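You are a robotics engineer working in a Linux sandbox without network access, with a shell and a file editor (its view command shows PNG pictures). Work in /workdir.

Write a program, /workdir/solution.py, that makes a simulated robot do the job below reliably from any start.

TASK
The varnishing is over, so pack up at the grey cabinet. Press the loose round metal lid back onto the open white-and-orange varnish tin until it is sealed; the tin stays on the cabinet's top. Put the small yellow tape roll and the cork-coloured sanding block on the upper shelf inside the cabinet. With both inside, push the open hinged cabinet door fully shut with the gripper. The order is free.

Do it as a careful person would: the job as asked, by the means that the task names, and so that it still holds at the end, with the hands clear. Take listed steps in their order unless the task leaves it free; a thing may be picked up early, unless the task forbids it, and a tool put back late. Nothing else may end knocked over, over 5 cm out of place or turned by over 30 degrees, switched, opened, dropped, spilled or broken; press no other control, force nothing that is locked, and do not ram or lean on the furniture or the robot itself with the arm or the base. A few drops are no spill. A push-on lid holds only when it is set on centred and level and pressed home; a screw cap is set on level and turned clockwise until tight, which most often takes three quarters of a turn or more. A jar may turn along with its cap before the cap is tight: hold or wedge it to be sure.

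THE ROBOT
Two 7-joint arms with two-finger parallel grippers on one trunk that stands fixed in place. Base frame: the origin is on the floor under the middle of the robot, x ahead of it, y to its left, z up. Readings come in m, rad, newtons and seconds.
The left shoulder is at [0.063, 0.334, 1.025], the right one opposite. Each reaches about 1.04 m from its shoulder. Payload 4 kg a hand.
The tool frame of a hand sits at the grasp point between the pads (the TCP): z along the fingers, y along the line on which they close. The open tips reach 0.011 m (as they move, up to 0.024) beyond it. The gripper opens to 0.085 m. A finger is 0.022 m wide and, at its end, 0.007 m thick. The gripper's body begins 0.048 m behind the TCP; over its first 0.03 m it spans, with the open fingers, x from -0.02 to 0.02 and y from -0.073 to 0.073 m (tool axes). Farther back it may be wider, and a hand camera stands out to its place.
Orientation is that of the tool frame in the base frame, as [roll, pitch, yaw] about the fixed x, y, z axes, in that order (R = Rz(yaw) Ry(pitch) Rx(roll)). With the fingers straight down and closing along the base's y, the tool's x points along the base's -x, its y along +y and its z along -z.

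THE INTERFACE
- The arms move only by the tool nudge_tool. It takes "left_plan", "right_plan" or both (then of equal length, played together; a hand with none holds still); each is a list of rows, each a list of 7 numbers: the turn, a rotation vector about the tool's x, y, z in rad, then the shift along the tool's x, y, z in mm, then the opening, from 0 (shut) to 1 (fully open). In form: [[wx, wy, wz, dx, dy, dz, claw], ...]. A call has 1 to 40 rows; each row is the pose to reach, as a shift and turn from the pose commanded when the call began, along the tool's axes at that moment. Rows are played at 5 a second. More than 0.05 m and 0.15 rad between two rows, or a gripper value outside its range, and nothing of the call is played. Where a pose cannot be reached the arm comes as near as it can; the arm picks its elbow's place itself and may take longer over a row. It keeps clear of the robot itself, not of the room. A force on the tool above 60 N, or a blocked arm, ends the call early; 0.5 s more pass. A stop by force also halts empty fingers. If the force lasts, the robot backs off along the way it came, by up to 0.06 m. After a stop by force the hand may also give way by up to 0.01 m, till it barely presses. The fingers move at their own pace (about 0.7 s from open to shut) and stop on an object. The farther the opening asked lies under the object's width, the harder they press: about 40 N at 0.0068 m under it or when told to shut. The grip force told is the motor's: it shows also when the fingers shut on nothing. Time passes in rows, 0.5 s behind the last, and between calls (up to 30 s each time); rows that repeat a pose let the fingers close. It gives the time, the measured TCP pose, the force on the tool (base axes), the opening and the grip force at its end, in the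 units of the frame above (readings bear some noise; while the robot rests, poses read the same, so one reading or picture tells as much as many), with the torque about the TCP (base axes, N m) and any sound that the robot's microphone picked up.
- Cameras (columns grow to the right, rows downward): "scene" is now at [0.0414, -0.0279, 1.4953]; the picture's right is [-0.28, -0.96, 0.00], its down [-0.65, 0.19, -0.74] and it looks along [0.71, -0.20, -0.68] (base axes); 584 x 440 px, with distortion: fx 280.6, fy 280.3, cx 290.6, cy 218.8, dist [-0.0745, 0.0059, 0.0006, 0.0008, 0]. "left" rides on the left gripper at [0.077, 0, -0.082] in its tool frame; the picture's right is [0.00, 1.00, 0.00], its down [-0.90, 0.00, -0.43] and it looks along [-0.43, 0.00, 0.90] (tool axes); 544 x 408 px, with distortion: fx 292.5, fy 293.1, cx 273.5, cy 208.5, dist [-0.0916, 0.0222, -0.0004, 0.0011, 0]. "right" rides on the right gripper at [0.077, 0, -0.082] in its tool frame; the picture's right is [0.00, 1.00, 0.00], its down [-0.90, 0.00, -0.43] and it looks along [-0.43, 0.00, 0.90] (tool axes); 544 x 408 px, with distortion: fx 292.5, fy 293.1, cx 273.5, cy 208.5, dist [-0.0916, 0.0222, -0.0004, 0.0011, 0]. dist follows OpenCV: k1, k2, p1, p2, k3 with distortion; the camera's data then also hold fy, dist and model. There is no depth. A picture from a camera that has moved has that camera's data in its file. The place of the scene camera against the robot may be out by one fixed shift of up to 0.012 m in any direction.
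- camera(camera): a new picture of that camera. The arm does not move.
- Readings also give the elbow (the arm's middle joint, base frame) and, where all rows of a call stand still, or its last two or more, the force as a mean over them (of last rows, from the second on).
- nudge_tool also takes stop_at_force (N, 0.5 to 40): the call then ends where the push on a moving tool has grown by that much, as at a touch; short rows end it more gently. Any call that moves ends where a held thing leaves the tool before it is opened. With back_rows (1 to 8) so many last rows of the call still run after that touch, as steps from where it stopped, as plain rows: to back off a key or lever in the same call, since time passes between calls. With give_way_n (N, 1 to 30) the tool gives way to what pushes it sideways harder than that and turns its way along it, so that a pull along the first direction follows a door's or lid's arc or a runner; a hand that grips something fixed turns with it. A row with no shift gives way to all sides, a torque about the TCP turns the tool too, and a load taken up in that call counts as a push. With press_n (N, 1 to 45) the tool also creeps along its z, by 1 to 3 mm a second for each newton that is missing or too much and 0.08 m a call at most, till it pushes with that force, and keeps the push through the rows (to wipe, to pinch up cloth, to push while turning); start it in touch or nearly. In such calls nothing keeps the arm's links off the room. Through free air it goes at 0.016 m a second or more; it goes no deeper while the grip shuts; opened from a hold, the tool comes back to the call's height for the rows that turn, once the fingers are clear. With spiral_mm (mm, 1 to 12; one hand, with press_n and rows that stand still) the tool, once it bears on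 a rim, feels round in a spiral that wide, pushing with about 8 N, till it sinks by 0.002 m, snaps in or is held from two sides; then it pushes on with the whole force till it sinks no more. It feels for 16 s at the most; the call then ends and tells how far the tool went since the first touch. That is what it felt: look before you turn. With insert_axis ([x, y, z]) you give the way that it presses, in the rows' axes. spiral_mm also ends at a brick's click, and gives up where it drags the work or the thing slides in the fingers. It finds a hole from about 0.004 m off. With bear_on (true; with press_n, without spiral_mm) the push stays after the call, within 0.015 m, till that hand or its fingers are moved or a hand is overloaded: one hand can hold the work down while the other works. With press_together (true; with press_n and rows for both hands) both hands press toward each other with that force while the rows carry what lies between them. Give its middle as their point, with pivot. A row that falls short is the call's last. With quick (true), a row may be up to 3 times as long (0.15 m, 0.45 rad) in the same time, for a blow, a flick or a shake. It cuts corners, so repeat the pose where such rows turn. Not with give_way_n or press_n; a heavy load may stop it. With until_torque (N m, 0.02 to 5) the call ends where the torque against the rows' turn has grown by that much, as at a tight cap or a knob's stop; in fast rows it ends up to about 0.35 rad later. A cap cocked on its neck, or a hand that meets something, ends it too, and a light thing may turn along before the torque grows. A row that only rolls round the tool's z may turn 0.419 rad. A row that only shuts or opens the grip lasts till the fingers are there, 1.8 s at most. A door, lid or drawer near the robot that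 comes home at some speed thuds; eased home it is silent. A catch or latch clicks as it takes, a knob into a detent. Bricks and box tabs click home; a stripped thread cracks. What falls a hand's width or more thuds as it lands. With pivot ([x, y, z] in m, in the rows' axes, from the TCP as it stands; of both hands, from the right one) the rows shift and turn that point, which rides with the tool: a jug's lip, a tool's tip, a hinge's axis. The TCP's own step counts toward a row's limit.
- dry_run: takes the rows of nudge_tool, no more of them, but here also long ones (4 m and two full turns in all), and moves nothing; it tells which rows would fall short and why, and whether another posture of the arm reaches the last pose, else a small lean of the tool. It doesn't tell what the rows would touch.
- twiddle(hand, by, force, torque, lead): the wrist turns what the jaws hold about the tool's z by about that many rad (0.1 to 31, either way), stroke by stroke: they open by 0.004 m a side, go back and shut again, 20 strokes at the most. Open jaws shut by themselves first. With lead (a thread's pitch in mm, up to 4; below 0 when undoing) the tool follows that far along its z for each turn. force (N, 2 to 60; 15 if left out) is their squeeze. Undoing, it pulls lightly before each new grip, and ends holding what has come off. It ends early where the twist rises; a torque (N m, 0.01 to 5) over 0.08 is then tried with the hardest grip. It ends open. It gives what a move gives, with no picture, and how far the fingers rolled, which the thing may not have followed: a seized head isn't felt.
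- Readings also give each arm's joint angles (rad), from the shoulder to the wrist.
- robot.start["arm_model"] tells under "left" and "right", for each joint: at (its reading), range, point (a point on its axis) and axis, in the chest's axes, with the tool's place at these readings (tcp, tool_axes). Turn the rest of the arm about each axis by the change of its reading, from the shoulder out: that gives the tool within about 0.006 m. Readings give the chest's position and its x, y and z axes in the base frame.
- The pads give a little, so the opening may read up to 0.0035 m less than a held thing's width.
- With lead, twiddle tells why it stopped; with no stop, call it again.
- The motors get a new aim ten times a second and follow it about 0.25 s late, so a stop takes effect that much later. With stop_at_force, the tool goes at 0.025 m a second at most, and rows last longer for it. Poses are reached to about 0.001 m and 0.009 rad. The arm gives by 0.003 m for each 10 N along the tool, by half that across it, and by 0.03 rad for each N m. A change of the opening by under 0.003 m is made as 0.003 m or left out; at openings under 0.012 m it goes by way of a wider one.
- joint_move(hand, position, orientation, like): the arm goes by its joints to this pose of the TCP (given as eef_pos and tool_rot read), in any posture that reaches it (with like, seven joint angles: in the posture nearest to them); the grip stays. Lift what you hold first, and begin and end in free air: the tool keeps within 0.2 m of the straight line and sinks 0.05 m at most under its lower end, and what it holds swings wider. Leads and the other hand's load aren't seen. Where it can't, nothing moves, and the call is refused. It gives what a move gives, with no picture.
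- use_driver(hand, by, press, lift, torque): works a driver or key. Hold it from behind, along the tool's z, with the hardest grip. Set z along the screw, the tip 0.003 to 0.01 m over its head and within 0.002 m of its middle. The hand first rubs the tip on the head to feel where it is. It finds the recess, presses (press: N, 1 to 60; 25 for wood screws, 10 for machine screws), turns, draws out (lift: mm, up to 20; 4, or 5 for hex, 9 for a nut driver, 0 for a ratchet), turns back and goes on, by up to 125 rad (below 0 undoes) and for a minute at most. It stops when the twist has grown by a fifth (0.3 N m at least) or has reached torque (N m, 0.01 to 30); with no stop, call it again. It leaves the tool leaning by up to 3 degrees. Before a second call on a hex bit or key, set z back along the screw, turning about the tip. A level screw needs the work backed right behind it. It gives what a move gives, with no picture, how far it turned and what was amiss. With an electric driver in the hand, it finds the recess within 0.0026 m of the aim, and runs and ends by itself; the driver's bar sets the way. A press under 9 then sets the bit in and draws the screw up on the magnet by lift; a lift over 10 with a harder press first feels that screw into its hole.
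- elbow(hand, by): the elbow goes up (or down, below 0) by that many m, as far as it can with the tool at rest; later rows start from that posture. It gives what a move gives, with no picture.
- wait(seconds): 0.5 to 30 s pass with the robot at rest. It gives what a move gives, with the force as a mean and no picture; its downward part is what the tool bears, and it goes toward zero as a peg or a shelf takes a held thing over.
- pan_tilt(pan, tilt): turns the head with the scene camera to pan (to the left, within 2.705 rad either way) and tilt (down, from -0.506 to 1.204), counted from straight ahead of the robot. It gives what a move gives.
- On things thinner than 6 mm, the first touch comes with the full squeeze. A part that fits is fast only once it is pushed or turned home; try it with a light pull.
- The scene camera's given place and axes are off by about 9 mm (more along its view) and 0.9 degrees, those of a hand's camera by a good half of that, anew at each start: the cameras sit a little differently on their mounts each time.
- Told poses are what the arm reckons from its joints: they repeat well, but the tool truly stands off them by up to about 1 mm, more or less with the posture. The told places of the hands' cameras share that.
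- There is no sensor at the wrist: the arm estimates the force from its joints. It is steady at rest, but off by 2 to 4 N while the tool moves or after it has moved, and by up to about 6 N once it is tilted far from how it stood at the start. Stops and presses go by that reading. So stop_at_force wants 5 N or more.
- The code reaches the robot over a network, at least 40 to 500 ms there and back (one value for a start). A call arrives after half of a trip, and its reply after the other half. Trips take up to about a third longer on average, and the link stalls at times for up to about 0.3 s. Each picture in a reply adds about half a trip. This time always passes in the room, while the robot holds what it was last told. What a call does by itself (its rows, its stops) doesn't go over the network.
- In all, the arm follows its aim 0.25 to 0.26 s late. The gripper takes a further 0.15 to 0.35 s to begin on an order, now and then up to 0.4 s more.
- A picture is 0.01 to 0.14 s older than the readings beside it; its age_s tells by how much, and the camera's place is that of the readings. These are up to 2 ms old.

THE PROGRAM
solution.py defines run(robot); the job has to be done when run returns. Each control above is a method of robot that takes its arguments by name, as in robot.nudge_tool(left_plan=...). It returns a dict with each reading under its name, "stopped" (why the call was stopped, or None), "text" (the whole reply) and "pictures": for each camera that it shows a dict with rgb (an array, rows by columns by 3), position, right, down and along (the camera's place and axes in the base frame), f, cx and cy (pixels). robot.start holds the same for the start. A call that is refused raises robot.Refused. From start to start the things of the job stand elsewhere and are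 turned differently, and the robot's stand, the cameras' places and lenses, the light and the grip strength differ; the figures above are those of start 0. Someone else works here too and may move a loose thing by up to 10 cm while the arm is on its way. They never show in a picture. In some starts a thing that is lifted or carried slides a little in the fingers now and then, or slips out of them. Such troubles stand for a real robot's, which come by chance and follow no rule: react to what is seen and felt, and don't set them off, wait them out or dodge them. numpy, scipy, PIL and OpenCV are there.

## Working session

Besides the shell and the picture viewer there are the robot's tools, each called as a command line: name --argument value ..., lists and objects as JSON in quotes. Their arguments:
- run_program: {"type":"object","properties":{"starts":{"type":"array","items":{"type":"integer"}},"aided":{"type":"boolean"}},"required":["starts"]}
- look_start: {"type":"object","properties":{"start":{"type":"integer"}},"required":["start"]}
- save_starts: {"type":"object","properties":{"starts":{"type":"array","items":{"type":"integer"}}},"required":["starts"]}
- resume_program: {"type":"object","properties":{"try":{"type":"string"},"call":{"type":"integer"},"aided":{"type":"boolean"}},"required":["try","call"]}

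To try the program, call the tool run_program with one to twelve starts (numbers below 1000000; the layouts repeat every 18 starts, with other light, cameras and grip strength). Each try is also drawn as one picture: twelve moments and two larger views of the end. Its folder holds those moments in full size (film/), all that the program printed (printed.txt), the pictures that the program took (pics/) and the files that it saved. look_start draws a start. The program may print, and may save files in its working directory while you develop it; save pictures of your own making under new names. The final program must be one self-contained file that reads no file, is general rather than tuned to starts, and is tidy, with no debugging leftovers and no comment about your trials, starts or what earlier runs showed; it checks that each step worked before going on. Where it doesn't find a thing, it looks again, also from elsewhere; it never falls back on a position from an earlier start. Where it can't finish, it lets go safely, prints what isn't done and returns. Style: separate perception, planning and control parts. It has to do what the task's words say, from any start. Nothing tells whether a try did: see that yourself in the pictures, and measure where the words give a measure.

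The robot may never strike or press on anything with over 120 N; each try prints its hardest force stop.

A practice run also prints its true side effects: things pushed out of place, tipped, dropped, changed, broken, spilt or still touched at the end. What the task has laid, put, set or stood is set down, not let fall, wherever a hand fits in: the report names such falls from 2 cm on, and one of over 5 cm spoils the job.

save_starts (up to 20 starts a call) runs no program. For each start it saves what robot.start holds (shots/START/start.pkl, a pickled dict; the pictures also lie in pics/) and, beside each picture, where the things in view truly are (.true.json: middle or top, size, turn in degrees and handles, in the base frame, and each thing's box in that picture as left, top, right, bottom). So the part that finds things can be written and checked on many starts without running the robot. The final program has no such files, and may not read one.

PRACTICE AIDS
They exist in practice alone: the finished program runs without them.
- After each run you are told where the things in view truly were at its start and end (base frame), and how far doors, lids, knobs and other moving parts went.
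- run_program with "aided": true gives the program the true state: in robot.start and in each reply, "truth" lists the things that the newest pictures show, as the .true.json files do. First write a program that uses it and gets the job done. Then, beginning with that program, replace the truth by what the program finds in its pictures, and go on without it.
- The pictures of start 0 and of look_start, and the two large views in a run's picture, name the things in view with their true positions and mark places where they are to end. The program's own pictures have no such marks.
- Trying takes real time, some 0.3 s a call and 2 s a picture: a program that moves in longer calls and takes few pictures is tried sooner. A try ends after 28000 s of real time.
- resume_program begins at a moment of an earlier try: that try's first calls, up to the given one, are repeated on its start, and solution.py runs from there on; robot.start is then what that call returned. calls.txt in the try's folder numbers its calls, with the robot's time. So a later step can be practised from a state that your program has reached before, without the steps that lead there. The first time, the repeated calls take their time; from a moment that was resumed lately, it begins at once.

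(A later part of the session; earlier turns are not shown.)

View /tmp/ends.png

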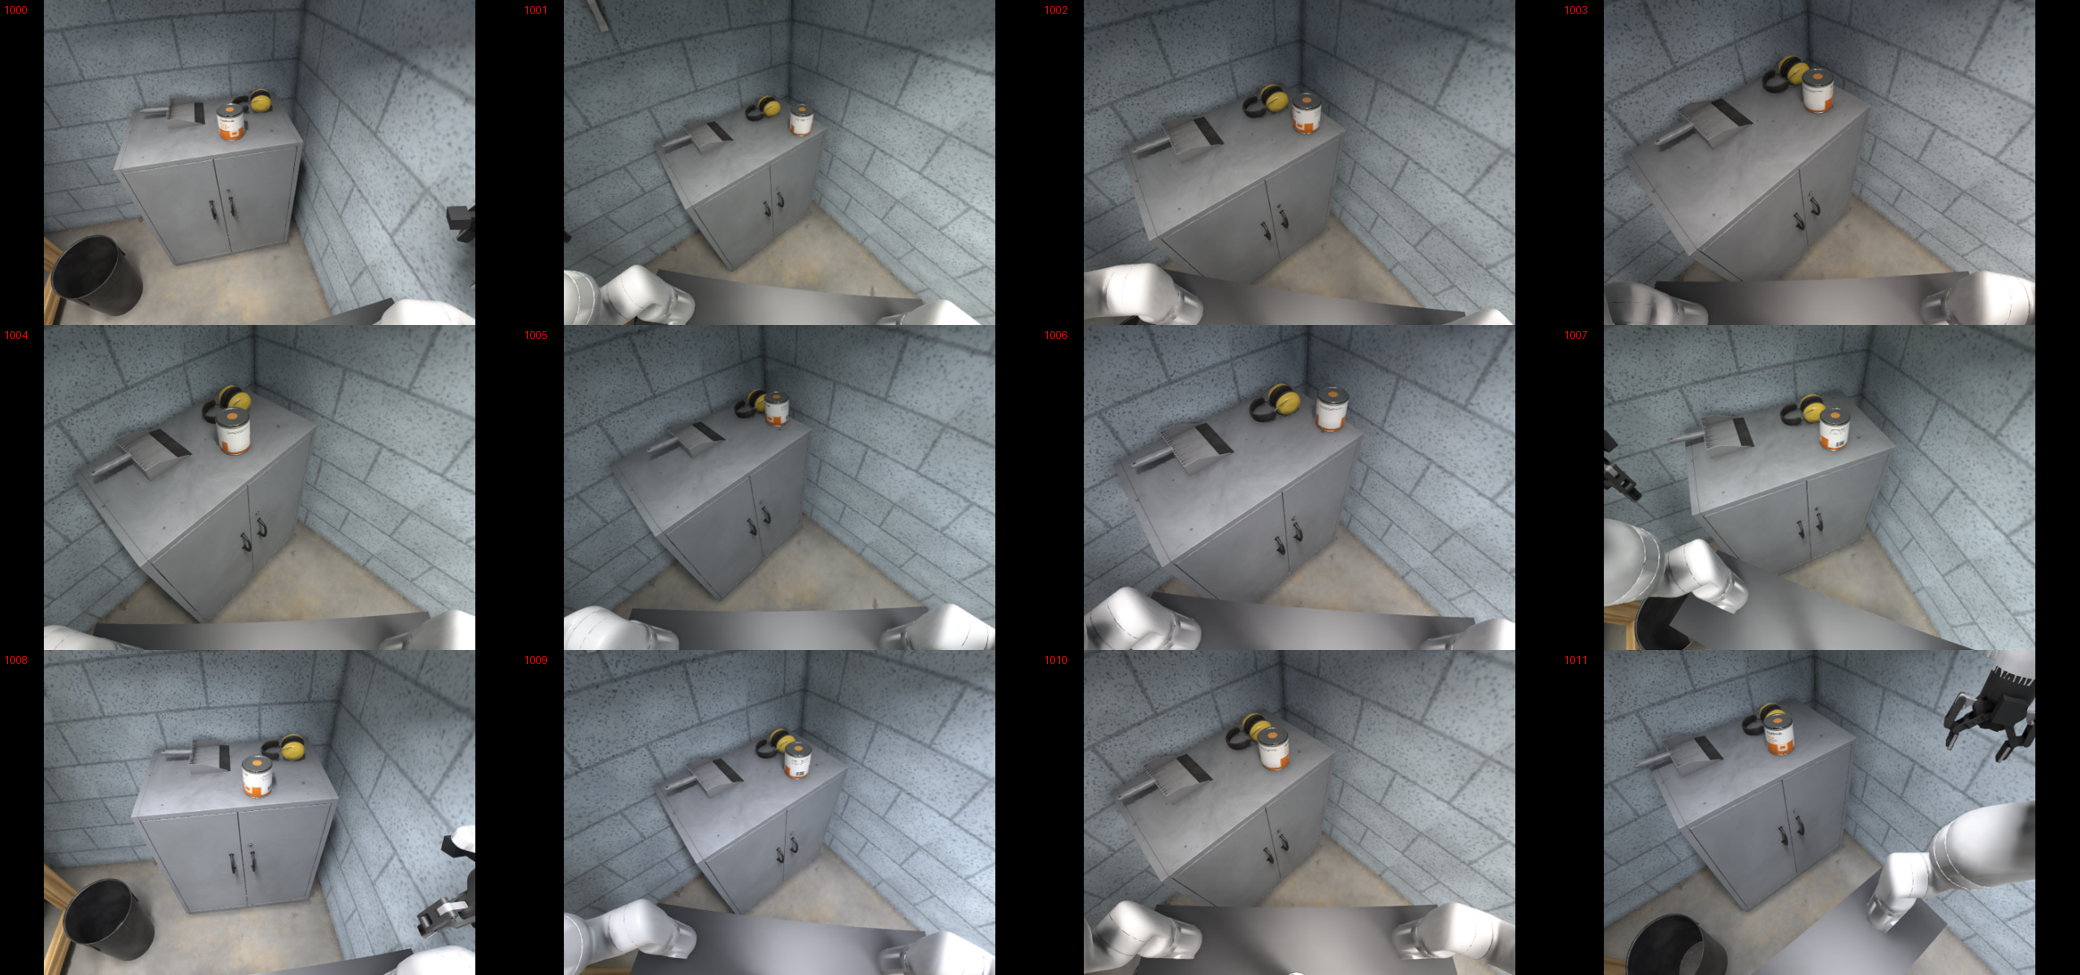

